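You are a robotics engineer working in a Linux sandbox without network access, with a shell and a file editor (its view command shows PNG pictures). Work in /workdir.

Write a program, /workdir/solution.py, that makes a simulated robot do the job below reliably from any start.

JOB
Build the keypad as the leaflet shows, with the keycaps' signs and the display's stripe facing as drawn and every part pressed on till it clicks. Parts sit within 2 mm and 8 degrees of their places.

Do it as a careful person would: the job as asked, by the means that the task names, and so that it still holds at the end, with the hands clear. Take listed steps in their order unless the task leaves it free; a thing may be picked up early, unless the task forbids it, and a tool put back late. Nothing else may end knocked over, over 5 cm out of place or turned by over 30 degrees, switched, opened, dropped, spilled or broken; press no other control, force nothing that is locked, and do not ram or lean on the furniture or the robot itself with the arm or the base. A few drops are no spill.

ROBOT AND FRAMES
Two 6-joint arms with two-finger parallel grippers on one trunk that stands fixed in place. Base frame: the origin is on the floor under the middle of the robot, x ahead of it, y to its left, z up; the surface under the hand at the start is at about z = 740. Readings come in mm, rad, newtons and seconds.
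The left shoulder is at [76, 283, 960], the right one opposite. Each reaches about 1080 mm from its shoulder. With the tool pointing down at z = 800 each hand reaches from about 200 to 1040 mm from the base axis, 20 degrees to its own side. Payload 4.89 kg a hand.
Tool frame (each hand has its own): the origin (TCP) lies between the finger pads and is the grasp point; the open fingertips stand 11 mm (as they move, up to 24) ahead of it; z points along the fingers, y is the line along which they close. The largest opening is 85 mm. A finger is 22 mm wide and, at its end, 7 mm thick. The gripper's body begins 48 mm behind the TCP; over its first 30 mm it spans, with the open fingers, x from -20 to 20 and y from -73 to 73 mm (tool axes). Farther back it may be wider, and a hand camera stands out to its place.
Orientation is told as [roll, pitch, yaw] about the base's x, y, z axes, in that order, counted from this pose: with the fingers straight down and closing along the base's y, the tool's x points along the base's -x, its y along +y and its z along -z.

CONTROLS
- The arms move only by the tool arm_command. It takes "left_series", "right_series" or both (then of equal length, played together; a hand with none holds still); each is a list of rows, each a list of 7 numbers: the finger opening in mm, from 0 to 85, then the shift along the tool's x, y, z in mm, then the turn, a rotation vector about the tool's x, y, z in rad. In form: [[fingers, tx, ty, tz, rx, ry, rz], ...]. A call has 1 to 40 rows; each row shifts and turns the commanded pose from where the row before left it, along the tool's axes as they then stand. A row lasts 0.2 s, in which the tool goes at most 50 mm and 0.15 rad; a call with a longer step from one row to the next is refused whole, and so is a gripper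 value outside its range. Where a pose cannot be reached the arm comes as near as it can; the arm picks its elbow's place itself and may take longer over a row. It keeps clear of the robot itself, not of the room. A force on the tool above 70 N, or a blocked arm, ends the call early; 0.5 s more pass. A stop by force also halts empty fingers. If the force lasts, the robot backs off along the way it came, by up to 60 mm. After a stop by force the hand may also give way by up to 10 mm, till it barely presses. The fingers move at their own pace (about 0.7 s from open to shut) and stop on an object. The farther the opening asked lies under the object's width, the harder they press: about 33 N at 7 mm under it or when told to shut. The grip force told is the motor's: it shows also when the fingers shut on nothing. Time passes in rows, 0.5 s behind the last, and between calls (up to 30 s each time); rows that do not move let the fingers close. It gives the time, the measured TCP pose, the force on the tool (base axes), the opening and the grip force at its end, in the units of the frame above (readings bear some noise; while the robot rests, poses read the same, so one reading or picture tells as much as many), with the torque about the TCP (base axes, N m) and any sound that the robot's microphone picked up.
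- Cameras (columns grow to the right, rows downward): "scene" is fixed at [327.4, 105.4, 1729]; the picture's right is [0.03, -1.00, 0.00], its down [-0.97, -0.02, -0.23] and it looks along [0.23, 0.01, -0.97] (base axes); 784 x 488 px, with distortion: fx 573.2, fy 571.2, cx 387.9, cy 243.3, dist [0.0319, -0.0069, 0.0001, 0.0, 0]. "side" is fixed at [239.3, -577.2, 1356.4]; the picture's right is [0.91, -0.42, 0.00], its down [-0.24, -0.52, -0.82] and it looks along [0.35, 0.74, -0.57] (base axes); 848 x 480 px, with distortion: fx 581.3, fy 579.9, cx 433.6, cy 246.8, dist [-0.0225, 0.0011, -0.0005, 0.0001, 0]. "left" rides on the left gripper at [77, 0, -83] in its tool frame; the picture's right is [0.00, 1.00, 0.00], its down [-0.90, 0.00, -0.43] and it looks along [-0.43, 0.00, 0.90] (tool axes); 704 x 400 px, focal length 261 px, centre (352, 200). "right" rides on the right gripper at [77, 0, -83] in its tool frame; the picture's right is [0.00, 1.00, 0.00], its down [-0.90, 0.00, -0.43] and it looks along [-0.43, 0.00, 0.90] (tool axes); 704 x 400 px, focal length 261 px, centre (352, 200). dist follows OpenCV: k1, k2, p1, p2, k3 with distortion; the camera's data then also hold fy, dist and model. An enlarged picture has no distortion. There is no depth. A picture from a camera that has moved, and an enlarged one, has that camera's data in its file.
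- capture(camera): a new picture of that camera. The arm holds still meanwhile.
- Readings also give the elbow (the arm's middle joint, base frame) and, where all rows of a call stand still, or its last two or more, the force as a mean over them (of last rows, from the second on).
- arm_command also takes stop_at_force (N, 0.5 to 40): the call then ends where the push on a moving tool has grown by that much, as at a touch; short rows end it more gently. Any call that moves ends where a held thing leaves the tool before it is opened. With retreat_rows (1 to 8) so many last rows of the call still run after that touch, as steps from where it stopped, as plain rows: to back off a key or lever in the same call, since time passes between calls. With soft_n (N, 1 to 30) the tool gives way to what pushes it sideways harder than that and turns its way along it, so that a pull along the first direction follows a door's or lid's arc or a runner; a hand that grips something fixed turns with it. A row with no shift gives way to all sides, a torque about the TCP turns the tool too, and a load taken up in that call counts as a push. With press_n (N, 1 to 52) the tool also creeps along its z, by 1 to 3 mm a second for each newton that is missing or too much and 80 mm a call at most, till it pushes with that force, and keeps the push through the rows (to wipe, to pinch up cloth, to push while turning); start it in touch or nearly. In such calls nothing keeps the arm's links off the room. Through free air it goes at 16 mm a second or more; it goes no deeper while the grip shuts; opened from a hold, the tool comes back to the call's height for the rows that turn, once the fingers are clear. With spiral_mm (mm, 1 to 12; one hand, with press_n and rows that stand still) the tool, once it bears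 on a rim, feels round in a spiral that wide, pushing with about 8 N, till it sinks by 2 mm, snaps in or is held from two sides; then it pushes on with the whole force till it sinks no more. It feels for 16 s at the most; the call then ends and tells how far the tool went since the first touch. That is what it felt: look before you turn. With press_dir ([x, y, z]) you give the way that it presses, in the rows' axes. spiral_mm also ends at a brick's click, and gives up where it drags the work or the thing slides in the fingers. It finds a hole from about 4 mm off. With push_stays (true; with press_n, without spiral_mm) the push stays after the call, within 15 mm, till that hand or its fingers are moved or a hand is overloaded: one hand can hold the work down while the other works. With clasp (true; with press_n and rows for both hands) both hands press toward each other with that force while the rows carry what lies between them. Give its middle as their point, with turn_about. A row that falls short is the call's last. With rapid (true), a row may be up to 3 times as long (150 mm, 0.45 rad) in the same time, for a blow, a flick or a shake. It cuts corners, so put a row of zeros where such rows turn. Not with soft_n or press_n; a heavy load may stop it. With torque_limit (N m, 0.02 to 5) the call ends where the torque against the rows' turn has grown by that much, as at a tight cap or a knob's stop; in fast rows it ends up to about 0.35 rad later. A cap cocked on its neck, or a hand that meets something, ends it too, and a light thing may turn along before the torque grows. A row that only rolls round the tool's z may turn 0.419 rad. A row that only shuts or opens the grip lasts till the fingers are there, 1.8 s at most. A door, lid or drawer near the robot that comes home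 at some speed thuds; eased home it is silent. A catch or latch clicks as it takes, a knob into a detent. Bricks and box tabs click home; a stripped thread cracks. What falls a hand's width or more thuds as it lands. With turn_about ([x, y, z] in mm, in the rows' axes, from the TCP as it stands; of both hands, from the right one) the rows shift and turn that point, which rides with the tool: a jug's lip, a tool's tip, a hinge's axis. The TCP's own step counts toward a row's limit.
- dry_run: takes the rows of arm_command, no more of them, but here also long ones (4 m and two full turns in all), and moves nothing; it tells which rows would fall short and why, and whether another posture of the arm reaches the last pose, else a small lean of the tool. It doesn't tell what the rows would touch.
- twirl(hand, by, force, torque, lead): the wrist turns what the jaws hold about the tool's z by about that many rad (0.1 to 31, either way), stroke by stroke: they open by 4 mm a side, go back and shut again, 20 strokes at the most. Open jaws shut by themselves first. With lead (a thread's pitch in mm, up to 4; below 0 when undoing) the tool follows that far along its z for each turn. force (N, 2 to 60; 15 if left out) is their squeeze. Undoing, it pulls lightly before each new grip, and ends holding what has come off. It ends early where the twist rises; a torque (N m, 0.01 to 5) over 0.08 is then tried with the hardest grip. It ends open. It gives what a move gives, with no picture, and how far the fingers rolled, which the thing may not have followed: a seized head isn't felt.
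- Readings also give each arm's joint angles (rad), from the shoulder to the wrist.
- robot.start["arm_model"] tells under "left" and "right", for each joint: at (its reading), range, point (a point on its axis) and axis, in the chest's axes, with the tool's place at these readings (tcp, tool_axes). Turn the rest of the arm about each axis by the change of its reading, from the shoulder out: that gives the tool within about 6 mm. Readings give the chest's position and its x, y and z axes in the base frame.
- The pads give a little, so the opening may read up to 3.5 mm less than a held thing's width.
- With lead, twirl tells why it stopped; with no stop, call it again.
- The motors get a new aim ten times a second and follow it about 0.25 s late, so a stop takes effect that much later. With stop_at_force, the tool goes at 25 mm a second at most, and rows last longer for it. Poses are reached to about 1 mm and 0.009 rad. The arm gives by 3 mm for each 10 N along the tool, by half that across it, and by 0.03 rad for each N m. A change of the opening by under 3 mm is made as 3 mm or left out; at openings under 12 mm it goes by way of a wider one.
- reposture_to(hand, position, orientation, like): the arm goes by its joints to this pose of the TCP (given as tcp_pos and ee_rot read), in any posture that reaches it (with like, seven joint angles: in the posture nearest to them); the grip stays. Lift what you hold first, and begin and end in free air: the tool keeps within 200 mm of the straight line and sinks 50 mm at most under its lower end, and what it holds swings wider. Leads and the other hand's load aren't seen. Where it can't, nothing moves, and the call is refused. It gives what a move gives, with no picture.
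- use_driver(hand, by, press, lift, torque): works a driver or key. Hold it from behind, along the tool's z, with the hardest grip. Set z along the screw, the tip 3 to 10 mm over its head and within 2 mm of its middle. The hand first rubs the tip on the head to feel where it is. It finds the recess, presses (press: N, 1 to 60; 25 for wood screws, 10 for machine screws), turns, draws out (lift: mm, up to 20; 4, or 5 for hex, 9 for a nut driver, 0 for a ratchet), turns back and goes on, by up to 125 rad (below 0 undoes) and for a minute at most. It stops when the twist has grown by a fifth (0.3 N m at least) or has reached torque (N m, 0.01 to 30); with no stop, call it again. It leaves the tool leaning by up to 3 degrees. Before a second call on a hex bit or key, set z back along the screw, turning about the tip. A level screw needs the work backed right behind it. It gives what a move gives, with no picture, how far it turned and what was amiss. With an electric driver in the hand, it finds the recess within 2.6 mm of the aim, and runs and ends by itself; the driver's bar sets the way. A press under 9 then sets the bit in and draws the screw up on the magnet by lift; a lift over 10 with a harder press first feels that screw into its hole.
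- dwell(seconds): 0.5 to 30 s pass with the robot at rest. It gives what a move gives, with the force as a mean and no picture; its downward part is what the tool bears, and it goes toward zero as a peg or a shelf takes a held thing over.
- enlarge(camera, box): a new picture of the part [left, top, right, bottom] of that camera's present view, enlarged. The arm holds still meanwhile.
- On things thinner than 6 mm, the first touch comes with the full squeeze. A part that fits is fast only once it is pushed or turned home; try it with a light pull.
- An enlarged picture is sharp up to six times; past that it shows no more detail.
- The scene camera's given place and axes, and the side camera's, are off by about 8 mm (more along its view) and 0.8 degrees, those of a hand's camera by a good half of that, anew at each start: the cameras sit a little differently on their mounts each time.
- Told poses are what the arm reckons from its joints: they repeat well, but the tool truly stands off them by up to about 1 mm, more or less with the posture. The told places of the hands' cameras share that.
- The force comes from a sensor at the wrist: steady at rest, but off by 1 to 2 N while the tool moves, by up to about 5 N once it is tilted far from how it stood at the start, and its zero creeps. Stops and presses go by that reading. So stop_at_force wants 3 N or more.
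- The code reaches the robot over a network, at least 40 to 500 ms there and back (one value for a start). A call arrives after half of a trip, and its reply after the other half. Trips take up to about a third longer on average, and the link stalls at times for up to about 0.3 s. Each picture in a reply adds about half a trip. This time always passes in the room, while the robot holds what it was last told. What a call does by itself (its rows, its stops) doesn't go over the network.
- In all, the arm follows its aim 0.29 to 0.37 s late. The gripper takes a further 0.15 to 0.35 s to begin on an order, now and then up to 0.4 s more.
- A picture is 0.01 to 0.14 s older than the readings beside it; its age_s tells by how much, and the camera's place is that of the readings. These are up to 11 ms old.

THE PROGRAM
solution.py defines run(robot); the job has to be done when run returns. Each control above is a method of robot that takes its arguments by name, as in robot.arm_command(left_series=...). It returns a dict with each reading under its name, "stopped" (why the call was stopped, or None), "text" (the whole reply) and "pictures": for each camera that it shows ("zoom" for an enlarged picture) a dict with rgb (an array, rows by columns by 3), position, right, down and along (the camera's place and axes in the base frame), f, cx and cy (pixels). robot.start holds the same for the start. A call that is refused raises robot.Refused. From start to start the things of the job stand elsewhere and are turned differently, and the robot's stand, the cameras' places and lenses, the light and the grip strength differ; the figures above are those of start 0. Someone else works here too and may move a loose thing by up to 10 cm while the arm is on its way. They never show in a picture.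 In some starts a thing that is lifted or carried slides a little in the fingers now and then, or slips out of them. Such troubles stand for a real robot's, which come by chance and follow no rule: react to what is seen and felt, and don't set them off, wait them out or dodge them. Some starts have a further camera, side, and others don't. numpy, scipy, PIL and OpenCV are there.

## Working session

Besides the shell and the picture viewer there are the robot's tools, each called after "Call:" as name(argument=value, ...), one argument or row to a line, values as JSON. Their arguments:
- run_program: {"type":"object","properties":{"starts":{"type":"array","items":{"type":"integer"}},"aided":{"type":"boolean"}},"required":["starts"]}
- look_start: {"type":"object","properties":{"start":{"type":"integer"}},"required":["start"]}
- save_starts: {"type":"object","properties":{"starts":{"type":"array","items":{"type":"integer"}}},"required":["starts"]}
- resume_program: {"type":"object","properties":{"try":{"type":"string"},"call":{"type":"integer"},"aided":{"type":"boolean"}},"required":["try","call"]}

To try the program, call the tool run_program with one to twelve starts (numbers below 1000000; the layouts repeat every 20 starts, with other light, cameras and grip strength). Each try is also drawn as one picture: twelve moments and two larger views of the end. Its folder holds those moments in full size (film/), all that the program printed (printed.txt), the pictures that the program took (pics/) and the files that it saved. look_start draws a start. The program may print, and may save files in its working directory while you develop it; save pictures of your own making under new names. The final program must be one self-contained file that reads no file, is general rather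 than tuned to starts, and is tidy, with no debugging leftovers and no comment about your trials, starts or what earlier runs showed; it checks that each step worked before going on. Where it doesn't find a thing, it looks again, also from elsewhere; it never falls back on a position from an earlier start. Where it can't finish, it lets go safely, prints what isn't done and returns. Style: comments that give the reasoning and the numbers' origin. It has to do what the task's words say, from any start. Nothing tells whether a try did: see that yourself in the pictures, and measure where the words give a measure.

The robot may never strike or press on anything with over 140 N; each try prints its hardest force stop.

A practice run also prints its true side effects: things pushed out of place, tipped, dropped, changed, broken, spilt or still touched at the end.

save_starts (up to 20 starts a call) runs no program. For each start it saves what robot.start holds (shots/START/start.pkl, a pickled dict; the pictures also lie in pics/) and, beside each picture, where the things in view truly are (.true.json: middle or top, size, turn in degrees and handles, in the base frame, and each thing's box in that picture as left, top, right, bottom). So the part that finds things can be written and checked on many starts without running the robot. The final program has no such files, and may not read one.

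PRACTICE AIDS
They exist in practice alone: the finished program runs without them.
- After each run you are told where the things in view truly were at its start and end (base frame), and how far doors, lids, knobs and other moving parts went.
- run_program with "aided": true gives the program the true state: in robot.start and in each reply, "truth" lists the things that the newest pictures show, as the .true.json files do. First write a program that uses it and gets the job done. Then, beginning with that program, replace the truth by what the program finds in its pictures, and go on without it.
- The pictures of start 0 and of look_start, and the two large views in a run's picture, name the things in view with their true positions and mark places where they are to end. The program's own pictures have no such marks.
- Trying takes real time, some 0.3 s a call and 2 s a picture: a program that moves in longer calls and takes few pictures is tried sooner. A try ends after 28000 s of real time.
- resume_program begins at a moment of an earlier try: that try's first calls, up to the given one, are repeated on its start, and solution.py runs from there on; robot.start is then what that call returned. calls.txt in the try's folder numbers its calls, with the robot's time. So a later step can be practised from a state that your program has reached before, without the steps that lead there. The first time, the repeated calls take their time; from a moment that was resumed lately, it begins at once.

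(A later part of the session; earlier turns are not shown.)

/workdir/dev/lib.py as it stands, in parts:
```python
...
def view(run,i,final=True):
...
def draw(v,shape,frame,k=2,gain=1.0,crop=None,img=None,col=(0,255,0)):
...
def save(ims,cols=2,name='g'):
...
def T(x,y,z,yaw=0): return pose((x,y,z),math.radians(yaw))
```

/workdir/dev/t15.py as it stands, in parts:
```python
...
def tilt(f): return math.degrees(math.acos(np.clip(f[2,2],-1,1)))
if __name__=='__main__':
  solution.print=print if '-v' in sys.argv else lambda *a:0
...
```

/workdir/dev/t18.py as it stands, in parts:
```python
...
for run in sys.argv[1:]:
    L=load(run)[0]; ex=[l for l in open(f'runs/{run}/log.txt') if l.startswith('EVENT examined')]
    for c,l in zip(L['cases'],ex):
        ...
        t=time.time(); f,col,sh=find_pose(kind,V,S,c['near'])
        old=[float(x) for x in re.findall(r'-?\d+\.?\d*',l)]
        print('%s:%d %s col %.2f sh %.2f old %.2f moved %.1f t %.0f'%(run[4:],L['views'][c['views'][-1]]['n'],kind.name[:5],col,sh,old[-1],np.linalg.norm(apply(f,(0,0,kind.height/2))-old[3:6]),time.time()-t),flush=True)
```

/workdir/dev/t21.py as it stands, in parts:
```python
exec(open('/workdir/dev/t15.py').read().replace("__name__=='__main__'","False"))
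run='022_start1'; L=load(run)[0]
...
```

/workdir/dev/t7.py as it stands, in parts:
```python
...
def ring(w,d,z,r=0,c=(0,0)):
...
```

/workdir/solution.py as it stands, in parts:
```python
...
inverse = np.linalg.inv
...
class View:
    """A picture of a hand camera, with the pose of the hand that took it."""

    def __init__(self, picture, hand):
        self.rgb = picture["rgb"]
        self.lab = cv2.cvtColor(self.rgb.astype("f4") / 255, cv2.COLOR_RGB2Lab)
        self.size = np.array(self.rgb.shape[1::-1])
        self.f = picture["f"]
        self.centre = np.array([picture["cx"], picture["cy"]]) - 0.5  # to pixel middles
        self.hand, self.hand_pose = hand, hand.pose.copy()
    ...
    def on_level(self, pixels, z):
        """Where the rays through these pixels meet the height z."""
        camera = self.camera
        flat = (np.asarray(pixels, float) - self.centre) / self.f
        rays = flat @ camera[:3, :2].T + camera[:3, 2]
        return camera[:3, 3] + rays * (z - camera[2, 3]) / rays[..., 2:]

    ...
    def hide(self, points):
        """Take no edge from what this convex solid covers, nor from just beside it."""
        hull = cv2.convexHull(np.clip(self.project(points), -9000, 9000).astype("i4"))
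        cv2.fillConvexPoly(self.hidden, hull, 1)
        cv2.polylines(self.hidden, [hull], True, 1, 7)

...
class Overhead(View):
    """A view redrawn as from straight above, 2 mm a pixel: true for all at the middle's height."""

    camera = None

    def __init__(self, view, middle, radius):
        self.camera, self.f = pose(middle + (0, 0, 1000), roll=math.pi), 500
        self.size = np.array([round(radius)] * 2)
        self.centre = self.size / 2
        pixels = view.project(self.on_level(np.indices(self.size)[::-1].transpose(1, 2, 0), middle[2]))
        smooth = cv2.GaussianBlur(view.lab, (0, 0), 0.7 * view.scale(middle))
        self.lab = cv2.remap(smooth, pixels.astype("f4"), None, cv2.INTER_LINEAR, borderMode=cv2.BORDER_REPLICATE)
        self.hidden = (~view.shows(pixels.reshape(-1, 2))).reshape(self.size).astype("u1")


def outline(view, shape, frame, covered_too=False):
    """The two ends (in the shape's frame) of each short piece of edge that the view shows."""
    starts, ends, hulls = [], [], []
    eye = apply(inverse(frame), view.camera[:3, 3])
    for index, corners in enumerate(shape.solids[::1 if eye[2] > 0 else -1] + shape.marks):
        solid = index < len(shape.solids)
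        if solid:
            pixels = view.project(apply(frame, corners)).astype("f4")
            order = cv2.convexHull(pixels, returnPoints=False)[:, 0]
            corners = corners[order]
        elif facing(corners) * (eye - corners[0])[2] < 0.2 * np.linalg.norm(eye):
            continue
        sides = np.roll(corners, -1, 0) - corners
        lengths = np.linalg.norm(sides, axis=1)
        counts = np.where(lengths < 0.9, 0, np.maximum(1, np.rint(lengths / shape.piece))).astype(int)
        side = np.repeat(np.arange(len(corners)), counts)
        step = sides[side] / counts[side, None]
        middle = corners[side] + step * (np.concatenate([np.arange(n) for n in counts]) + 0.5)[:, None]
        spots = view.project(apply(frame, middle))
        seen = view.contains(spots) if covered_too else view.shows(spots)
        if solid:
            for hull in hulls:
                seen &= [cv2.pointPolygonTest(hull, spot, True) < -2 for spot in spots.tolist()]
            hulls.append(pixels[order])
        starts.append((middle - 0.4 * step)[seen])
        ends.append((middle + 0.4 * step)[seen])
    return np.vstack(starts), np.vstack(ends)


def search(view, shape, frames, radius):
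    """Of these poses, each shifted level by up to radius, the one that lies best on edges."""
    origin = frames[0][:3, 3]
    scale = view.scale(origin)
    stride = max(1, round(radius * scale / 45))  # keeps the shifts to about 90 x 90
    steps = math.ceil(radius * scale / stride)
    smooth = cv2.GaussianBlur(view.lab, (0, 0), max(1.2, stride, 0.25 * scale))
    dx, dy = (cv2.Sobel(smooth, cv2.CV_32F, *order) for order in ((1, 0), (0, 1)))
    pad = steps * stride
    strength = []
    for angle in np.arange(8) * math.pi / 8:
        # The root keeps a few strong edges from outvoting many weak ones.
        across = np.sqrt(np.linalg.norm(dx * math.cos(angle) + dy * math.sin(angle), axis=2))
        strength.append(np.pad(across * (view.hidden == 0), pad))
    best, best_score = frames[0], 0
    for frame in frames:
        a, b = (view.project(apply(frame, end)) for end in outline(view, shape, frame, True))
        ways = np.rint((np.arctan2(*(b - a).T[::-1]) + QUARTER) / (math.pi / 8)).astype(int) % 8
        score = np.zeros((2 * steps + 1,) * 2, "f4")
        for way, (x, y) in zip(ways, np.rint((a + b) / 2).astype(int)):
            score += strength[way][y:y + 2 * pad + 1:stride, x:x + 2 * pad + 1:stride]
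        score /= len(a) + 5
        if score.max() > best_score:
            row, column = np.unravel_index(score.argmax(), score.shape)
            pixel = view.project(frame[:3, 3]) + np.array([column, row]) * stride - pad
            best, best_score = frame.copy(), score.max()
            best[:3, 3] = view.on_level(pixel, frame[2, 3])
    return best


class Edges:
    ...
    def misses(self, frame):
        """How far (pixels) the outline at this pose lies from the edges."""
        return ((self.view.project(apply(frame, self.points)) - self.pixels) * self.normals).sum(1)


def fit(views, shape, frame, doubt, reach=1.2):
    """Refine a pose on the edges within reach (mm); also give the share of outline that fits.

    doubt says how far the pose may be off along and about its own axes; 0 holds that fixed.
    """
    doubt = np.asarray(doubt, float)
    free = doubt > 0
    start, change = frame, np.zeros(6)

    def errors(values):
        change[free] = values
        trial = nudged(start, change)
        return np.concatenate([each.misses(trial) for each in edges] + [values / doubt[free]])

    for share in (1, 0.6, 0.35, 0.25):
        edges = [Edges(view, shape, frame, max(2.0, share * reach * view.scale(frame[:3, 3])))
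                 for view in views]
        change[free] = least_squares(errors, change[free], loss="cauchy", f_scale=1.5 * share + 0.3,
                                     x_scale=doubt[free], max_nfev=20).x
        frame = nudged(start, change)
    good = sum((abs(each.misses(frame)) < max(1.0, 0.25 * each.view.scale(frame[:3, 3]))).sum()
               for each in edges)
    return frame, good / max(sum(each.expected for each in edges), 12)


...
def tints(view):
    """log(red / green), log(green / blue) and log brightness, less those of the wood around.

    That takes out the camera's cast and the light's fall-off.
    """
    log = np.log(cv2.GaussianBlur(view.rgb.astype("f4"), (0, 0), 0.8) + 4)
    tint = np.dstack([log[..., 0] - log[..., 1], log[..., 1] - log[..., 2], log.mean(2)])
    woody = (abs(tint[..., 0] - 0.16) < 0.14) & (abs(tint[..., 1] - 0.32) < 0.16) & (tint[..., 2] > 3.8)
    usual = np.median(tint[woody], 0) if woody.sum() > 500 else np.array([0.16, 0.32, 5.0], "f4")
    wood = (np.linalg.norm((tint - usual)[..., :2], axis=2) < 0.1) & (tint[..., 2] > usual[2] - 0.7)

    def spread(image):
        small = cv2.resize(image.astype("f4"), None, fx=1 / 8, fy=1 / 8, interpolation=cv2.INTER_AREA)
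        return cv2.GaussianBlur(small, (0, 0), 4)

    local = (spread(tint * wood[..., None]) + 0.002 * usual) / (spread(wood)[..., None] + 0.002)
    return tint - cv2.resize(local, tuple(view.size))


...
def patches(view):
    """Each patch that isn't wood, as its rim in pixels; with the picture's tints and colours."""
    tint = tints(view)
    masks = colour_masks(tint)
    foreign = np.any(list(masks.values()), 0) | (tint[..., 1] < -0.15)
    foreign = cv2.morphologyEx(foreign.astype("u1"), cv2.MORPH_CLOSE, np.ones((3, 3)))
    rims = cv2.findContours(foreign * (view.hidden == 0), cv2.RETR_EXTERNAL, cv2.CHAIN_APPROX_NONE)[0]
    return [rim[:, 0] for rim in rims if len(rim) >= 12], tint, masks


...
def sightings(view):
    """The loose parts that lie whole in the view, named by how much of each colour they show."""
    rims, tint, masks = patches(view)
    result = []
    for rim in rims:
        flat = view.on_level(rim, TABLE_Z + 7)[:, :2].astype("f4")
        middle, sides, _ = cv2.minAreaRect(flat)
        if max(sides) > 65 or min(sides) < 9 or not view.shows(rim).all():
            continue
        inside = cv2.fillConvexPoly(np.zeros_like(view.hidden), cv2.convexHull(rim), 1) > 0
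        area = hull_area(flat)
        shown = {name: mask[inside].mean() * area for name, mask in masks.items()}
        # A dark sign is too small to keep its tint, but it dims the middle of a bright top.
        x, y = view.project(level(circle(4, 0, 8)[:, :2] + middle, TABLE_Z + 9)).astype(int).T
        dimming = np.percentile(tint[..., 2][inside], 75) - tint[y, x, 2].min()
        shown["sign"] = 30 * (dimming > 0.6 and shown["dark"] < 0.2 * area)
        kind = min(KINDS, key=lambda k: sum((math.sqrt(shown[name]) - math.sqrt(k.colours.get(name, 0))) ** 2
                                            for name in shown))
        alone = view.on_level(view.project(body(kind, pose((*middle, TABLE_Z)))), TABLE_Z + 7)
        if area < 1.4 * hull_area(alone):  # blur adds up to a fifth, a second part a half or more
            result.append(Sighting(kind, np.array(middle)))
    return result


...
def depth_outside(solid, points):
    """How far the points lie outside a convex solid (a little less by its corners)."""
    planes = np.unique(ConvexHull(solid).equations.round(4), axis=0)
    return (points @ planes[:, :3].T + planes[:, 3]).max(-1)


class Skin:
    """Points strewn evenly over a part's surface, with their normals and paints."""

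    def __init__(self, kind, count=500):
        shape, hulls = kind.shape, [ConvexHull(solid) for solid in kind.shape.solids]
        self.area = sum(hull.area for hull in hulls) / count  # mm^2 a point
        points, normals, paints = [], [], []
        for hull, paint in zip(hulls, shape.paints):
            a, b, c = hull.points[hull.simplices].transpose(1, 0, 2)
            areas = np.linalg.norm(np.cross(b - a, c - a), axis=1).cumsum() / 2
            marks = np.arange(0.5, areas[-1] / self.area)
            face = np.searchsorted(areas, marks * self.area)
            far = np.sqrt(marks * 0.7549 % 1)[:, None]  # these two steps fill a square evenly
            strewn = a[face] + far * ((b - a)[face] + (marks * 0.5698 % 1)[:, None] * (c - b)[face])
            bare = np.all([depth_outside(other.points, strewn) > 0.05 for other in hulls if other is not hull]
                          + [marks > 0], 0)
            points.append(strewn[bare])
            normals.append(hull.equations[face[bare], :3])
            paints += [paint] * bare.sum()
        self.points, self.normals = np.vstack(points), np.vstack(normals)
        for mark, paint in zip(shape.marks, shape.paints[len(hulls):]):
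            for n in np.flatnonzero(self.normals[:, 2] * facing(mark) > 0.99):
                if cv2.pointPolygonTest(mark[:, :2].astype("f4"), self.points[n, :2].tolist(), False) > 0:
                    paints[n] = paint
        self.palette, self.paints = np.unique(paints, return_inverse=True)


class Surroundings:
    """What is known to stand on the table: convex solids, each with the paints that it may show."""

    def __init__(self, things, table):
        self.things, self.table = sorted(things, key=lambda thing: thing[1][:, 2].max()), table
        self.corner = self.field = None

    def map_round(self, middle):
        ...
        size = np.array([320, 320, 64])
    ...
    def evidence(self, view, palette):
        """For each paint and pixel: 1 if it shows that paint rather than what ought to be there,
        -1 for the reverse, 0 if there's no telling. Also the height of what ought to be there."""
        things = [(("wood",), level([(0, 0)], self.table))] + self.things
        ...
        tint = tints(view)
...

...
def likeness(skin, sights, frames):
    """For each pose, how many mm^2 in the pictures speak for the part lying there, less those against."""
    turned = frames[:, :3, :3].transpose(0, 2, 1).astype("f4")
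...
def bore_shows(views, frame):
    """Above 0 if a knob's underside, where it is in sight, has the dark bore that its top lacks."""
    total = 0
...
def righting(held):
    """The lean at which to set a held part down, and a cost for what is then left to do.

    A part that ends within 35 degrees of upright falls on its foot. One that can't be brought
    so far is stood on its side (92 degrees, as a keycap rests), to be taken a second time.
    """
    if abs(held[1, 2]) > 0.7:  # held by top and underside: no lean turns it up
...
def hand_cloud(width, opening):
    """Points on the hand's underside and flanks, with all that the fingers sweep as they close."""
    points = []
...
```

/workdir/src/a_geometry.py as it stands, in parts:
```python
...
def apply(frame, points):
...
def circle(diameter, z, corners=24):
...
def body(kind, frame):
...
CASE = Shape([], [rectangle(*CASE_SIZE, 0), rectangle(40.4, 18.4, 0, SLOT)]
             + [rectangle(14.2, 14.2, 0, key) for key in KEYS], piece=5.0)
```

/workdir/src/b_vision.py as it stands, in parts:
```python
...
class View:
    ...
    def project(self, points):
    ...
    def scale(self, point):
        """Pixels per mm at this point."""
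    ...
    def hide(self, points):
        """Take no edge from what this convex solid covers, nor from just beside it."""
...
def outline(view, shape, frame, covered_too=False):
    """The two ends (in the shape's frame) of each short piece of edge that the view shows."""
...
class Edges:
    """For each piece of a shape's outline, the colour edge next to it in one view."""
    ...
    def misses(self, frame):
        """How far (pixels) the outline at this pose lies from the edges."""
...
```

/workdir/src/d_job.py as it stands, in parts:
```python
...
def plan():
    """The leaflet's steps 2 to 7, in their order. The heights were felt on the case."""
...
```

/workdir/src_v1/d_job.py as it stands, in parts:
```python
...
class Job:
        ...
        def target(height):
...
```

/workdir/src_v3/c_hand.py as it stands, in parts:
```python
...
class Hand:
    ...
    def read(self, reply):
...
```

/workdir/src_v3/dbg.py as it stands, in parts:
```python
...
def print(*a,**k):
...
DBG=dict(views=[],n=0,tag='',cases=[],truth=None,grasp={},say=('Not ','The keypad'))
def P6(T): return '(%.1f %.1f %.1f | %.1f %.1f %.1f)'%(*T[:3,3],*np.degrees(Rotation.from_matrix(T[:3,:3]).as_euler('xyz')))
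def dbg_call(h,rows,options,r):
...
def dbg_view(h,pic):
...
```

View /workdir/view/g.png

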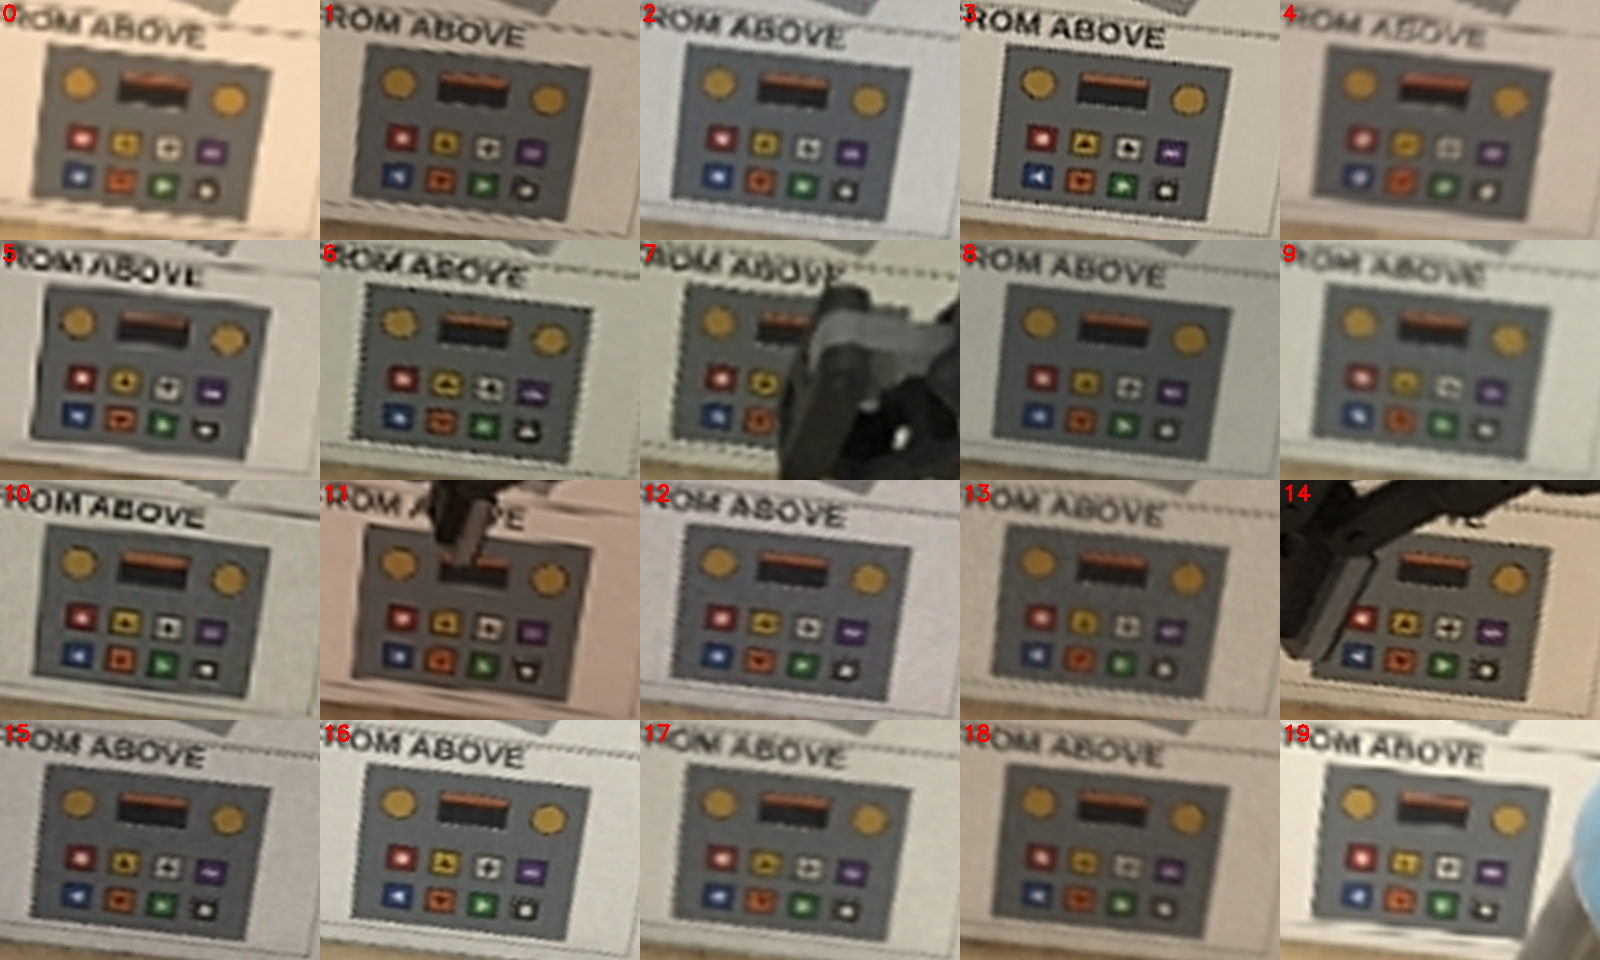

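```bash
cd /workdir && grep -E "^(cal|plate)" runs/024_start9/log.txt | cut -c1-220; cat > dev/t22.py <<'E'
exec(open('/workdir/dev/t15.py').read().replace("__name__=='__main__'","False"))
import re
def cases(run):
    """yield view index, guess, result, share, ndone"""
    iv=None; nd=-1
    for l in open(f'runs/{run}/log.txt'):
        m=re.match(r'\s+#(\d+) view (\d+)',l)
        if m: iv=int(m[2]); n=int(m[1])
        if l.startswith('====='): nd+=1
        if l.startswith('case'):
            x=[float(a) for a in re.findall(r'-?\d+\.?\d*',l)]
            yield iv,n,T(*x[:3],x[5]),T(*x[6:9],x[11]),x[12],max(nd,0)
if __name__=='__main__':
  ims=[]
  for a in sys.argv[1:]:
    run,lo,hi,k=a.split(':')
    for iv,n,g,f,sh,nd in [c for c in cases(run) if float(lo)<=c[4]<=float(hi)][:int(k)]:
        v=view(run,iv)
        for st in plan()[:nd]: v.hide(body(st.kind,g@st.seat))
        im=draw(v,None,f,k=1,gain=1.3)
        E=Edges(v,CASE,f,2.0); m=E.misses(f); a_,b_=outline(v,CASE,f)
        for p in v.project(apply(f,(a_+b_)/2)): cv2.circle(im,tuple(p.round().astype(int)),3,(0,0,255),1)
        for p,e in zip(E.pixels,m):
            if abs(e)<max(1,.25*v.scale(f[:3,3])): cv2.circle(im,tuple(p.round().astype(int)),3,(0,255,0),-1)
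        cv2.putText(im,f'{run}:{n} {sh} z{v.hand_pose[2,3]:.0f}',(5,20),0,.6,(255,255,255),2); ims.append(im)
  save(ims,2)
E
python3 dev/t22.py 024_start9:0.6:0.72:6 024_start10:0.55:0.7:1 023_start3:0.5:0.7:1
```

```text
cal [ 0.09 -0.37  3.42 -0.   -0.01  0.    1.01  1.95 -0.01] [0.23 0.17 0.27 0.3 ]
plate (417.8 3.9 759.8 | 0.0 0.0 -47.5) mount (-76.1 1.2 104.1 | 154.5 0.3 89.5)
cal [ 1.16  1.21 -0.37 -0.    0.01 -0.   -3.41 -0.21  0.01] [0.33 0.29 0.26 0.27]
plate (416.5 4.6 759.7 | 0.0 0.0 -47.1) mount (-76.6 1.8 106.9 | 154.6 -0.6 90.4)
```

View /workdir/view/g.png

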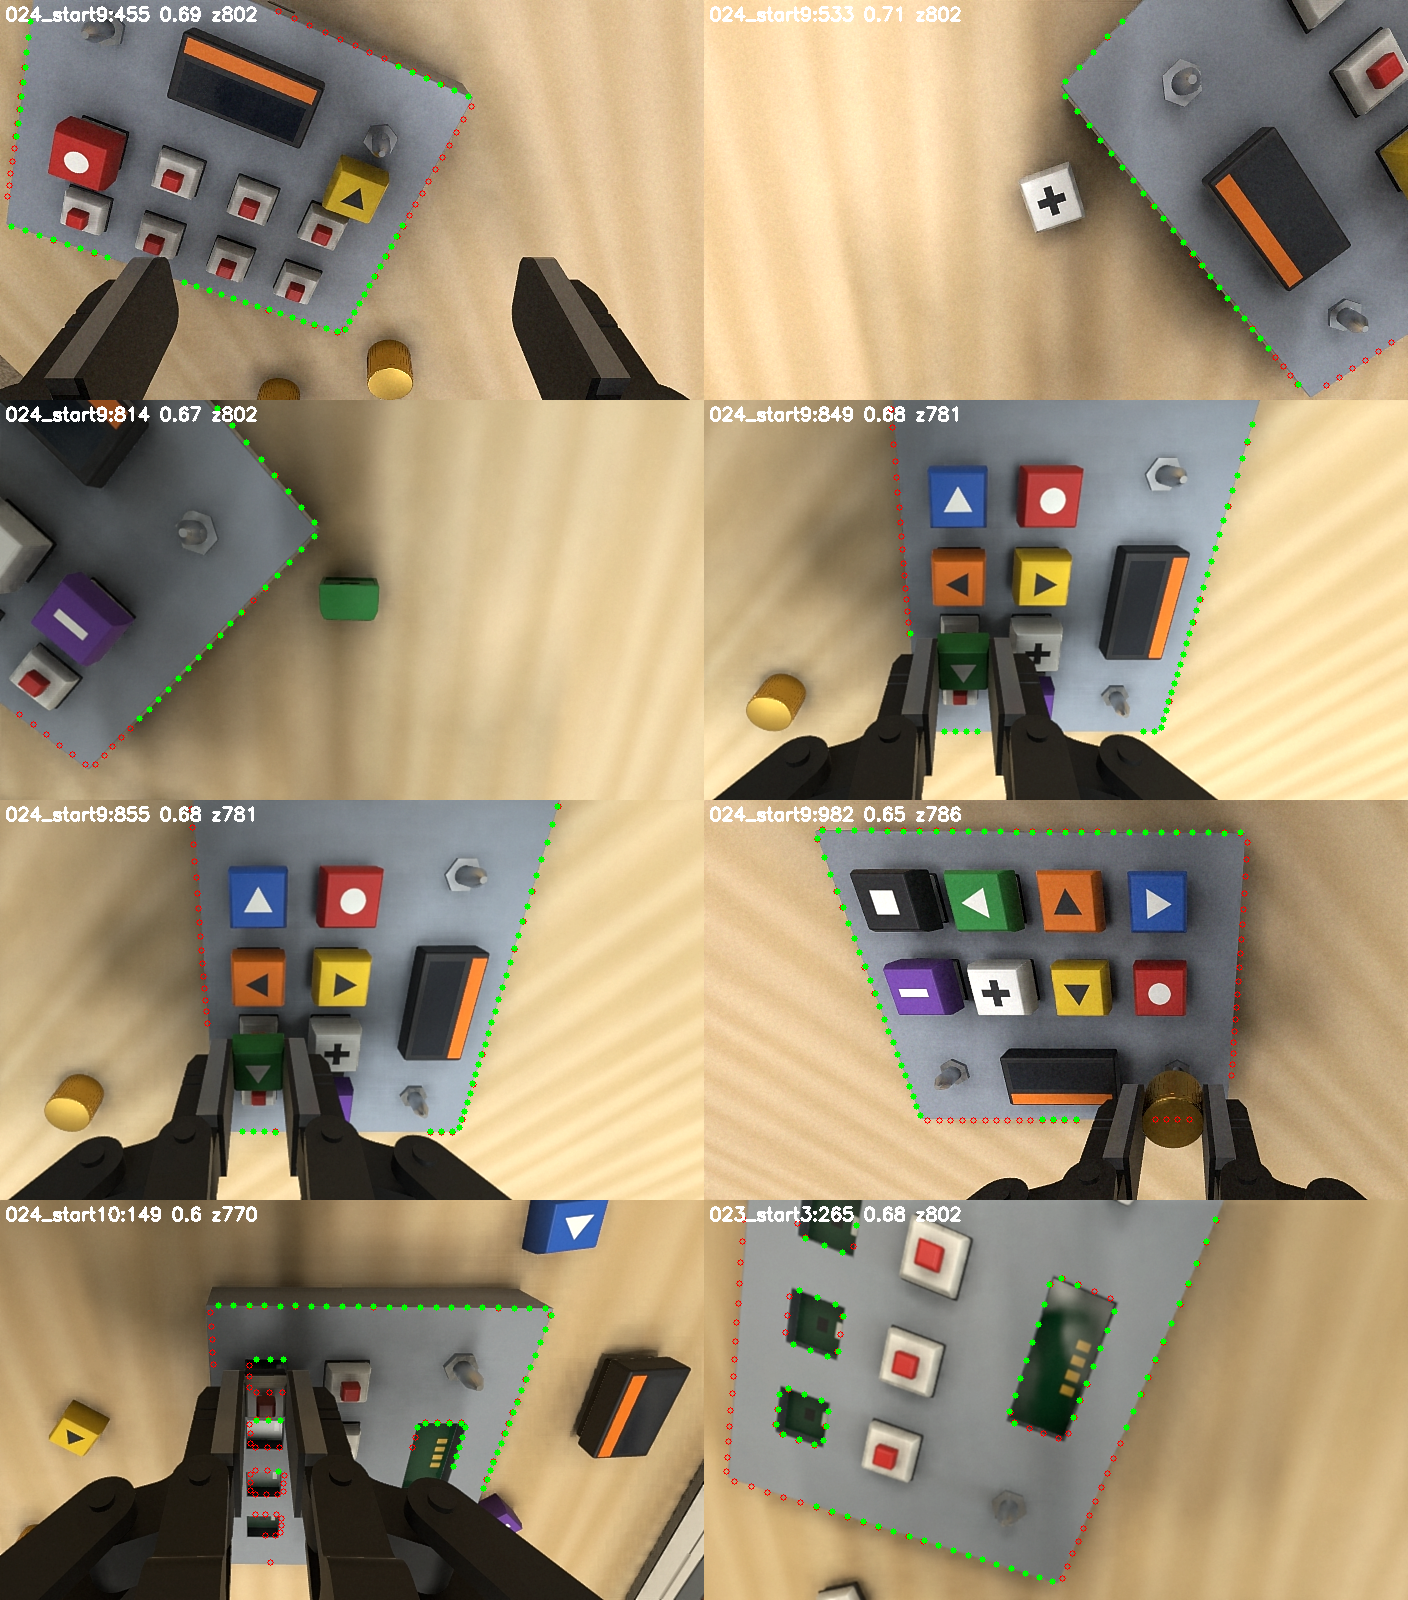

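```bash
cd /workdir && cat > src/a_geometry.py <<'E'
"""Build the keypad of the leaflet: eight switches, the display, eight keycaps, two knobs.

The hand cameras do all the seeing, each calibrated on the case first. Parts are told apart by
colour from high up, and measured close up by laying a model's outline on the picture's edges.
Over its place a part is measured again in the fingers, as is the case; then it is set in and
pressed until it clicks. A part that slips out is searched for, picked up however it lies, and
stood on the table to be taken anew.

Units are mm, rad and N. A pose is a 4 x 4 matrix. A part's origin is the middle of its
underside. The case's is the middle of its plate, with x toward the leaflet's right and y toward
the display.
"""
import itertools
import math
from dataclasses import dataclass

import cv2
import numpy as np
from numpy.linalg import inv as inverse
from numpy.linalg import norm
from scipy.ndimage import gaussian_filter1d, map_coordinates
from scipy.optimize import least_squares
from scipy.spatial import ConvexHull
from scipy.spatial.transform import Rotation

QUARTER = math.pi / 2
TABLE_Z = 740.0  # as told; each hand then feels the true height of the case's plate


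# ---------------------------------------------------------------- poses

def pose(at=(0, 0, 0), yaw=0.0, pitch=0.0, roll=0.0):
    result = np.eye(4)
    result[:3, :3] = Rotation.from_euler("xyz", (roll, pitch, yaw)).as_matrix()
    result[:3, 3] = at
    return result


def shifted(frame, x=0.0, y=0.0, z=0.0):
    """The pose moved along the base's axes."""
    return pose((x, y, z)) @ frame


def nudged(frame, change):
    """The pose moved along and turned about its own axes: change is (shift, rotation vector)."""
    step = np.eye(4)
    step[:3, :3] = cv2.Rodrigues(np.asarray(change[3:], float))[0]
    step[:3, 3] = change[:3]
    return frame @ step


def apply(frame, points):
    return np.asarray(points, float) @ frame[:3, :3].T + frame[:3, 3]


def yaw_of(frame):
    return math.atan2(frame[1, 0], frame[0, 0])


def turn_of(frame):
    return Rotation.from_matrix(frame[:3, :3]).as_rotvec()


def wrap(angle, period=2 * math.pi):
    return (angle + period / 2) % period - period / 2


def full_circle(step):
    return np.arange(round(2 * math.pi / step)) * step


def apart(a, b):
    """Distance as seen from above."""
    return math.hypot(a[0] - b[0], a[1] - b[1])


# ---------------------------------------------------------------- the things of the job
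# Sizes are from calibrated close-ups of the parts, good to about 0.2 mm.

def level(corners, z):
    return np.c_[np.asarray(corners, float), np.full(len(corners), z)]


def rectangle(width, depth, z=0, middle=(0, 0)):
    return level(np.array([[-1, -1], [1, -1], [1, 1], [-1, 1]]) * (width / 2, depth / 2) + middle, z)


def circle(diameter, z=0, corners=24):
    angles = full_circle(2 * math.pi / corners)
    return level(np.c_[np.cos(angles), np.sin(angles)] * diameter / 2, z)


def drum(diameter, height, corners=24):
    return np.vstack([circle(diameter, z, corners) for z in (0, height)])


def block(*storeys):
    """A convex solid from (width, depth, z) storeys, its upright edges rounded off by 0.3 mm."""
    return np.vstack([rectangle(w - dw, d - dd, z) for w, d, z in storeys for dw, dd in ((0.6, 0), (0, 0.6))])


def facing(polygon):
    """1 if a level polygon runs anticlockwise as seen from above, else -1."""
    return np.sign(cv2.contourArea(polygon[:, :2].astype("f4"), True))


@dataclass
class Shape:
    solids: list  # convex solids, topmost first: their outlines show
    marks: list  # level polygons, anticlockwise as seen from where they show
    paints: tuple = ()  # of the solids, then of the marks
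    piece: float = 2.0  # edges are measured in pieces this long
    slack: float = 0.25  # a piece fits if it lies this near an edge in the picture


@dataclass(eq=False)
class Kind:
    name: str
    shape: Shape
    colours: dict  # mm^2 of each colour that the part shows from high up
    period: float  # it looks the same after this turn (0: after any turn)
    grip_turn: float  # the fingers can take it again after this turn
    width: float  # between the faces that are gripped
    opening: float  # of the fingers on the way down: 5 mm to spare on each side
    tip_z: float  # height of the fingertips on the part
    radius: float
    height: float

    def body(self, frame):
        return apply(frame, np.vstack(self.shape.solids))

    def middle(self, frame):
        return apply(frame, (0, 0, self.height / 2))


def keycap(colour, sign, ink, period, colours):
    # With the tips 5.5 mm up the cap, the fingers' thick backs (from 6.5 mm above the tips)
    # pass over the neighbouring caps, while the upright skirt is still held.
    solid = block((17.9, 17.9, 0), (17.9, 17.9, 6.9), (15.7, 15.7, 9.9))
    socket = rectangle(6.4, 6.4, 0.8)[::-1]
    shape = Shape([solid], [level(np.array(sign)[:, :2], 10.4), socket], (colour, ink, colour))
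    return Kind(colour + " keycap", shape, colours, period, grip_turn=QUARTER, width=17.5, opening=28,
                tip_z=5.5, radius=12.7, height=10.4)


ARROW = [(4.2, 0), (-3.1, 4.2), (-3.1, -4.2)]  # points along the cap's x
CROSS = [(x * c - y * s, x * s + y * c) for c, s in ((1, 0), (0, 1), (-1, 0), (0, -1))
         for x, y in ((4.5, -1.3), (4.5, 1.3), (1.3, 1.3))]
RED = keycap("red", circle(7.5, 0, 14), "white", QUARTER, dict(red=250, white=25))
YELLOW = keycap("yellow", ARROW, "black", 4 * QUARTER, dict(gold=380, sign=30))
WHITE = keycap("white", CROSS, "black", QUARTER, dict(white=300, sign=30))
PURPLE = keycap("purple", rectangle(9.1, 2.7), "white", 2 * QUARTER, dict(purple=260, white=40))
BLUE = keycap("blue", ARROW, "white", 4 * QUARTER, dict(blue=260, white=110))
ORANGE = keycap("orange", ARROW, "black", 4 * QUARTER, dict(orange=340, sign=30))
GREEN = keycap("green", ARROW, "white", 4 * QUARTER, dict(green=280, white=20))
BLACK = keycap("black", rectangle(6.8, 6.8), "white", QUARTER, dict(dark=230, white=60))

# The fingers hold a switch's housing with their tips 4.5 to 6.8 mm up: lower they meet the
# flange, higher they ride up the taper.
SWITCH = Kind("switch",
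              Shape([block((5.95, 5.95, 11.1), (5.95, 5.95, 13.9), (4.7, 4.7, 15)),
                     block((14.5, 14.5, 6.1), (14.5, 14.5, 8.9), (11.6, 11.6, 11.1)),
                     block((15.5, 15.5, 5), (15.5, 15.5, 6.1)),
                     block((11.5, 11.5, 0), (13.5, 13.5, 1.5), (13.5, 13.5, 5))],
                    [], ("red", "white", "black", "black")),
              dict(white=135, red=22, dark=5), period=QUARTER, grip_turn=QUARTER, width=14.8, opening=25,
              tip_z=5.6, radius=11.0, height=15.0)
DISPLAY = Kind("display",
               Shape([block((43.9, 21.8, 5), (43.9, 21.8, 12.9)),
                      block((38, 16, 0), (40, 18, 1.4), (40, 18, 5))],
                     [rectangle(40.4, 4.9, 13.8, (0, 7.5))], ("black", "black", "orange"), piece=3.0),
               dict(dark=600, orange=280), period=4 * QUARTER, grip_turn=2 * QUARTER, width=21.9, opening=32,
               tip_z=7.0, radius=24.6, height=13.8)
KNOB = Kind("knob", Shape([drum(21.4, 16)], [circle(6.4, 0, 10)[::-1]], ("brass", "brass"), piece=3.0),
            dict(gold=420), period=0.0, grip_turn=QUARTER / 3, width=21.2, opening=32,
            tip_z=7.0, radius=10.8, height=16.0)
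KINDS = (SWITCH, DISPLAY, KNOB, RED, YELLOW, WHITE, PURPLE, BLUE, ORANGE, GREEN, BLACK)

CASE_SIZE = (136.2, 112.1)
CASE_HEIGHT = 19.6
KEYS = [(x, y) for y in (-8, -36) for x in (-40.5, -13.5, 13.5, 40.5)]  # back row first
SLOT = (0, 31)
SHAFTS = [(-46, 31), (46, 31)]
HOLES = [rectangle(40.4, 18.4, 0, SLOT)] + [rectangle(14.2, 14.2, 0, key) for key in KEYS]
# The arm's 1 mm of error in height changes so large a thing's size in the picture by 0.5 mm a side.
CASE = Shape([], [rectangle(*CASE_SIZE)] + HOLES, piece=5.0, slack=0.5)
E
cat > src/b_vision.py <<'E'


# ---------------------------------------------------------------- measuring in a picture

class View:
    """A picture of a hand camera, with the pose of the hand that took it."""

    def __init__(self, picture, hand):
        self.rgb = picture["rgb"]
        self.lab = cv2.cvtColor(self.rgb.astype("f4") / 255, cv2.COLOR_RGB2Lab)
        self.size = np.array(self.rgb.shape[1::-1])
        self.f = picture["f"]
        self.centre = np.array([picture["cx"], picture["cy"]]) - 0.5  # to pixel middles
        self.hand, self.hand_pose = hand, hand.pose.copy()
        self.hidden = np.zeros(self.rgb.shape[:2], "u1")
        for finger in hand.fingers():
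            self.hide(apply(self.hand_pose, finger))

    @property
    def camera(self):
        return self.hand_pose @ self.hand.mount

    def project(self, points):
        camera = self.camera
        local = (points - camera[:3, 3]) @ camera[:3, :3]
        return local[..., :2] / np.maximum(local[..., 2:], 1) * self.f + self.centre

    def on_level(self, pixels, z):
        """Where the rays through these pixels meet the height z."""
        camera = self.camera
        flat = (np.asarray(pixels, float) - self.centre) / self.f
        rays = flat @ camera[:3, :2].T + camera[:3, 2]
        return camera[:3, 3] + rays * (z - camera[2, 3]) / rays[..., 2:]

    def scale(self, point=None):
        """Pixels per mm at this point, or on the table in the picture's middle."""
        camera = self.camera
        point = self.on_level(self.size / 2, TABLE_Z) if point is None else point
        return self.f / max((point - camera[:3, 3]) @ camera[:3, 2], 1)

    def silhouette(self, solid):
        return cv2.convexHull(np.clip(self.project(solid), -9000, 9000).astype("i4"))

    def hide(self, solid):
        """Take no edge from what this convex solid covers, nor from just beside it."""
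        hull = self.silhouette(solid)
        cv2.fillConvexPoly(self.hidden, hull, 1)
        cv2.polylines(self.hidden, [hull], True, 1, 7)

    def contains(self, pixels):
        return ((pixels > 6) & (pixels < self.size - 7)).all(-1)

    def shows(self, pixels):
        x, y = np.clip(pixels, 0, self.size - 1).astype(int).T
        return self.contains(pixels) & (self.hidden[y, x] == 0)


class Overhead(View):
    """A view redrawn as from straight above, 2 mm a pixel: true for all at the middle's height."""

    camera = None

    def __init__(self, view, middle, radius):
        self.camera, self.f = pose(middle + (0, 0, 1000), roll=math.pi), 500
        self.size = np.array([round(radius)] * 2)
        self.centre = self.size / 2
        pixels = view.project(self.on_level(np.indices(self.size)[::-1].transpose(1, 2, 0), middle[2]))
        smooth = cv2.GaussianBlur(view.lab, (0, 0), 0.7 * view.scale(middle))
        self.lab = cv2.remap(smooth, pixels.astype("f4"), None, cv2.INTER_LINEAR,
                             borderMode=cv2.BORDER_REPLICATE)
        self.hidden = (~view.shows(pixels.reshape(-1, 2))).reshape(self.size).astype("u1")


def outline(view, shape, frame, covered_too=False):
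    """The two ends (in the shape's frame) of each short piece of edge that the view shows."""
    starts, ends, hulls = [], [], []
    eye = apply(inverse(frame), view.camera[:3, 3])
    for index, corners in enumerate(shape.solids[::1 if eye[2] > 0 else -1] + shape.marks):
        solid = index < len(shape.solids)
        if solid:
            pixels = view.project(apply(frame, corners)).astype("f4")
            order = cv2.convexHull(pixels, returnPoints=False)[:, 0]
            corners = corners[order]
        elif facing(corners) * (eye - corners[0])[2] < 0.2 * norm(eye):  # seen edge on, or from behind
            continue
        sides = np.roll(corners, -1, 0) - corners
        lengths = norm(sides, axis=1)
        counts = np.where(lengths < 0.9, 0, np.maximum(1, np.rint(lengths / shape.piece))).astype(int)
        side = np.repeat(np.arange(len(corners)), counts)
        step = sides[side] / counts[side, None]
        middle = corners[side] + step * (np.concatenate([np.arange(n) for n in counts]) + 0.5)[:, None]
        spots = view.project(apply(frame, middle))
        seen = view.contains(spots) if covered_too else view.shows(spots)
        if solid:
            for nearer in hulls:
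                seen &= [cv2.pointPolygonTest(nearer, spot, True) < -2 for spot in spots.tolist()]
            hulls.append(pixels[order])
        starts.append((middle - 0.4 * step)[seen])
        ends.append((middle + 0.4 * step)[seen])
    return np.vstack(starts), np.vstack(ends)


def search(view, shape, frames, radius):
    """Of these poses, each shifted level by up to radius, the one that lies best on edges."""
    scale = view.scale(frames[0][:3, 3])
    stride = max(1, round(radius * scale / 45))  # keeps the shifts to about 90 x 90
    steps = math.ceil(radius * scale / stride)
    smooth = cv2.GaussianBlur(view.lab, (0, 0), max(1.2, stride, 0.25 * scale))
    dx, dy = (cv2.Sobel(smooth, cv2.CV_32F, *order) for order in ((1, 0), (0, 1)))
    pad = steps * stride
    strength = []
    for angle in np.arange(8) * math.pi / 8:
        # The root keeps a few strong edges from outvoting many weak ones.
        across = np.sqrt(norm(dx * math.cos(angle) + dy * math.sin(angle), axis=2))
        strength.append(np.pad(across * (view.hidden == 0), pad))
    best, best_score = frames[0], 0
    for frame in frames:
        a, b = (view.project(apply(frame, end)) for end in outline(view, shape, frame, True))
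        ways = np.rint((np.arctan2(*(b - a).T[::-1]) + QUARTER) / (math.pi / 8)).astype(int) % 8
        score = np.zeros((2 * steps + 1,) * 2, "f4")
        for way, (x, y) in zip(ways, np.rint((a + b) / 2).astype(int)):
            score += strength[way][y:y + 2 * pad + 1:stride, x:x + 2 * pad + 1:stride]
        score /= len(a) + 5
        if score.max() > best_score:
            row, column = np.unravel_index(score.argmax(), score.shape)
            pixel = view.project(frame[:3, 3]) + np.array([column, row]) * stride - pad
            best, best_score = frame.copy(), score.max()
            best[:3, 3] = view.on_level(pixel, frame[2, 3])
    return best


class Edges:
    """For each piece of a shape's outline, the colour edge within reach (pixels) of it in one view."""

    def __init__(self, view, shape, frame, reach):
        starts, ends = outline(view, shape, frame)
        self.view, self.expected = view, len(starts)
        self.points, self.pixels, self.normals = np.zeros((0, 3)), np.zeros((0, 2)), np.zeros((0, 2))
        if not self.expected:
            return
        a, b = view.project(apply(frame, starts)), view.project(apply(frame, ends))
        normals = (b - a)[:, ::-1] * (1, -1) / norm(b - a, axis=1, keepdims=True)
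        offsets = np.arange(-reach - 3, reach + 3.01, 0.5)
        along = a[:, None] + (b - a)[:, None] * np.linspace(0, 1, 5)[:, None]
        samples = along[:, :, None] + normals[:, None, None] * offsets[:, None]
        profiles = cv2.remap(view.lab, samples.reshape(-1, len(offsets), 2).astype("f4"), None,
                             cv2.INTER_LINEAR, borderMode=cv2.BORDER_REPLICATE)
        profiles = profiles.reshape(len(a), 5, -1, 3).mean(1)
        slope = 2 * norm(gaussian_filter1d(profiles, 2, axis=1, order=1), axis=2)
        peaks = (slope >= np.roll(slope, 1, 1)) & (slope >= np.roll(slope, -1, 1)) & (abs(offsets) <= reach)
        nearness = np.exp(-0.5 * (offsets / (0.8 * reach)) ** 2)
        rows, peak = np.arange(len(a)), np.maximum((slope * peaks * nearness).argmax(1), 1)
        before, top, after = (slope[rows, peak + k] for k in (-1, 0, 1))  # a parabola gives the fraction
        offset = offsets[peak] + 0.25 * (before - after) / np.minimum(before - 2 * top + after, -1e-6)
        found = peaks[rows, peak] & (top > 1.2)  # Lab units per pixel; grain and wood stay under it
        self.points = ((starts + ends) / 2)[found]
        self.pixels = ((a + b) / 2 + normals * offset[:, None])[found]
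        self.normals = normals[found]

    def misses(self, frame):
        """How far (pixels) the outline at this pose lies from the edges."""
        return ((self.view.project(apply(frame, self.points)) - self.pixels) * self.normals).sum(1)


def fit(views, shape, frame, doubt, reach=1.2):
    """Refine a pose on the edges within reach (mm); also give the share of outline that fits.

    doubt says how far the pose may be off along and about its own axes; 0 holds that fixed.
    """
    doubt = np.asarray(doubt, float)
    free = doubt > 0
    start, change = frame, np.zeros(6)

    def errors(values):
        change[free] = values
        trial = nudged(start, change)
        return np.concatenate([each.misses(trial) for each in edges] + [values / doubt[free]])

    for narrowing in (1, 0.6, 0.35, 0.25):
        edges = [Edges(view, shape, frame, max(2.0, narrowing * reach * view.scale(frame[:3, 3])))
                 for view in views]
        change[free] = least_squares(errors, change[free], loss="cauchy", f_scale=1.5 * narrowing + 0.3,
                                     x_scale=doubt[free], max_nfev=20).x
        frame = nudged(start, change)
    good = sum((abs(each.misses(frame)) < max(1.0, shape.slack * each.view.scale(frame[:3, 3]))).sum()
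               for each in edges)
    return frame, good / max(sum(each.expected for each in edges), 12)


# ---------------------------------------------------------------- telling parts by colour

WOOD = np.array([0.16, 0.32, 5.0], "f4")  # the table's tint in plain light


def tints(view):
    """log(red / green), log(green / blue) and log brightness, less those of the wood around.

    That takes out the camera's cast and the light's fall-off.
    """
    log = np.log(cv2.GaussianBlur(view.rgb.astype("f4"), (0, 0), 0.8) + 4)
    tint = np.dstack([log[..., 0] - log[..., 1], log[..., 1] - log[..., 2], log.mean(2)])
    woody = (abs(tint - WOOD) < (0.14, 0.16, 1.2)).all(2)
    usual = np.median(tint[woody], 0) if woody.sum() > 500 else WOOD
    wood = (norm((tint - usual)[..., :2], axis=2) < 0.1) & (tint[..., 2] > usual[2] - 0.7)

    def spread(image):
        small = cv2.resize(image.astype("f4"), None, fx=1 / 8, fy=1 / 8, interpolation=cv2.INTER_AREA)
        return cv2.GaussianBlur(small, (0, 0), 4)

    local = (spread(tint * wood[..., None]) + 0.002 * usual) / (spread(wood)[..., None] + 0.002)
    return tint - cv2.resize(local, tuple(view.size))


def colour_masks(tint):
    """Limits halfway between the parts' tints. Gold covers yellow and brass, also in glare."""
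    a, b, light = tint.transpose(2, 0, 1)
    glare = (light > 0.15) & (a < -0.08) & (b > -0.08)
    return dict(red=(a > 0.4) & (b < 0.15 * a),
                orange=(a > 0.27) & (b > 0.2 * a) & (a > 0.4 * b),
                gold=((b > 0.22) & (a > -0.3) & (a < 0.4 * b)) | glare,
                green=(a < -0.4) & (b > 0),
                blue=(b < -0.55) & (a < -0.22),
                purple=(b < -0.55) & (a > 0.03),
                white=(abs(a + 0.14) < 0.16) & (b < -0.13) & (b > -0.5) & (light > -0.4),
                dark=(light < -0.75) & (abs(a + 0.1) < 0.3) & (abs(b + 0.2) < 0.35))


@dataclass(eq=False)
class Sighting:
    kind: Kind
    at: np.ndarray


def patches(view):
    """Each patch that isn't wood, as its rim in pixels; with the picture's tints and colours."""
    tint = tints(view)
    masks = colour_masks(tint)
    foreign = np.any(list(masks.values()), 0) | (tint[..., 1] < -0.15)
    foreign = cv2.morphologyEx(foreign.astype("u1"), cv2.MORPH_CLOSE, np.ones((3, 3)))
    rims = cv2.findContours(foreign * (view.hidden == 0), cv2.RETR_EXTERNAL, cv2.CHAIN_APPROX_NONE)[0]
    return [rim[:, 0] for rim in rims if len(rim) >= 12], tint, masks


def sightings(view):
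    """The loose parts that lie whole in the view, named by how much of each colour they show."""
    def flat(pixels):
        return view.on_level(pixels, TABLE_Z + 7)[:, :2].astype("f4")  # halfway up a part

    rims, tint, masks = patches(view)
    result = []
    for rim in rims:
        middle, sides, _ = cv2.minAreaRect(flat(rim))
        if max(sides) > 65 or min(sides) < 9 or not view.shows(rim).all():
            continue
        inside = cv2.fillConvexPoly(np.zeros_like(view.hidden), cv2.convexHull(rim), 1) > 0
        area = cv2.contourArea(cv2.convexHull(flat(rim)))
        shown = {name: mask[inside].mean() * area for name, mask in masks.items()}
        # A dark sign is too small to keep its tint, but it dims the middle of a bright top.
        x, y = view.project(circle(4, 0, 8) + (*middle, TABLE_Z + 9)).astype(int).T
        dimming = np.percentile(tint[..., 2][inside], 75) - tint[y, x, 2].min()
        shown["sign"] = 30 * (dimming > 0.6 and shown["dark"] < 0.2 * area)
        kind = min(KINDS, key=lambda k: sum((math.sqrt(shown[name]) - math.sqrt(k.colours.get(name, 0))) ** 2
                                            for name in shown))
        alone = cv2.contourArea(cv2.convexHull(flat(view.project(kind.body(pose((*middle, TABLE_Z)))))))
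        if area < 1.4 * alone:  # blur adds up to a fifth, a part that touches it a half or more
            result.append(Sighting(kind, np.array(middle)))
    return result
E
cat > src/b2_stray.py <<'E'


# ---------------------------------------------------------------- finding a part that lies anyhow

# Each paint's tint (as from tints) and its spread, taken from close-ups. White differs from the
# plate by little, so the greys are shifted by what the plate shows in the same picture.
PAINTS = dict(wood=((0, 0, -0.1), (0.04, 0.06, 0.35)),
              plate=((-0.17, -0.30, -0.14), (0.025, 0.03, 0.28)),
              wall=((-0.06, -0.13, -0.3), (0.05, 0.07, 0.25)),
              hole=((-0.35, -0.1, -1.1), (0.22, 0.17, 0.6)),
              steel=((-0.15, -0.27, -0.2), (0.04, 0.05, 0.5)),
              white=((-0.11, -0.21, 0), (0.04, 0.05, 0.5)),
              black=((-0.13, -0.23, -1.3), (0.1, 0.14, 0.4)),
              red=((0.95, -0.15, -0.7), (0.25, 0.15, 0.5)),
              orange=((0.49, 0.65, -0.5), (0.1, 0.25, 0.5)),
              yellow=((0.07, 1.0, -0.3), (0.1, 0.3, 0.5)),
              brass=((0.1, 0.8, -0.3), (0.17, 0.35, 0.6)),
              green=((-0.85, 0.38, -0.7), (0.2, 0.15, 0.5)),
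              blue=((-0.6, -0.85, -0.6), (0.15, 0.15, 0.5)),
              purple=((0.25, -0.92, -0.8), (0.12, 0.17, 0.5)))
GREYS = ("plate", "wall", "steel", "white", "black")


def depth_outside(solid, points):
    """How far the points lie outside a convex solid (a little less by its corners)."""
    planes = np.unique(ConvexHull(solid).equations.round(4), axis=0)
    return (points @ planes[:, :3].T + planes[:, 3]).max(-1)


class Skin:
    """Points strewn evenly over a part's surface, with their normals and paints."""

    def __init__(self, kind, count=500):
        shape, hulls = kind.shape, [ConvexHull(solid) for solid in kind.shape.solids]
        self.area = sum(hull.area for hull in hulls) / count  # mm^2 a point
        points, normals, paints = [], [], []
        for hull, paint in zip(hulls, shape.paints):
            a, b, c = hull.points[hull.simplices].transpose(1, 0, 2)
            areas = norm(np.cross(b - a, c - a), axis=1).cumsum() / 2
            ticks = np.arange(0.5, areas[-1] / self.area)
            face = np.searchsorted(areas, ticks * self.area)
            far, across = np.outer((0.7549, 0.5698), ticks)[..., None] % 1  # the R2 sequence
            strewn = a[face] + np.sqrt(far) * ((b - a)[face] + across * (c - b)[face])
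            bare = np.ones(len(ticks), bool)
            for other in hulls:
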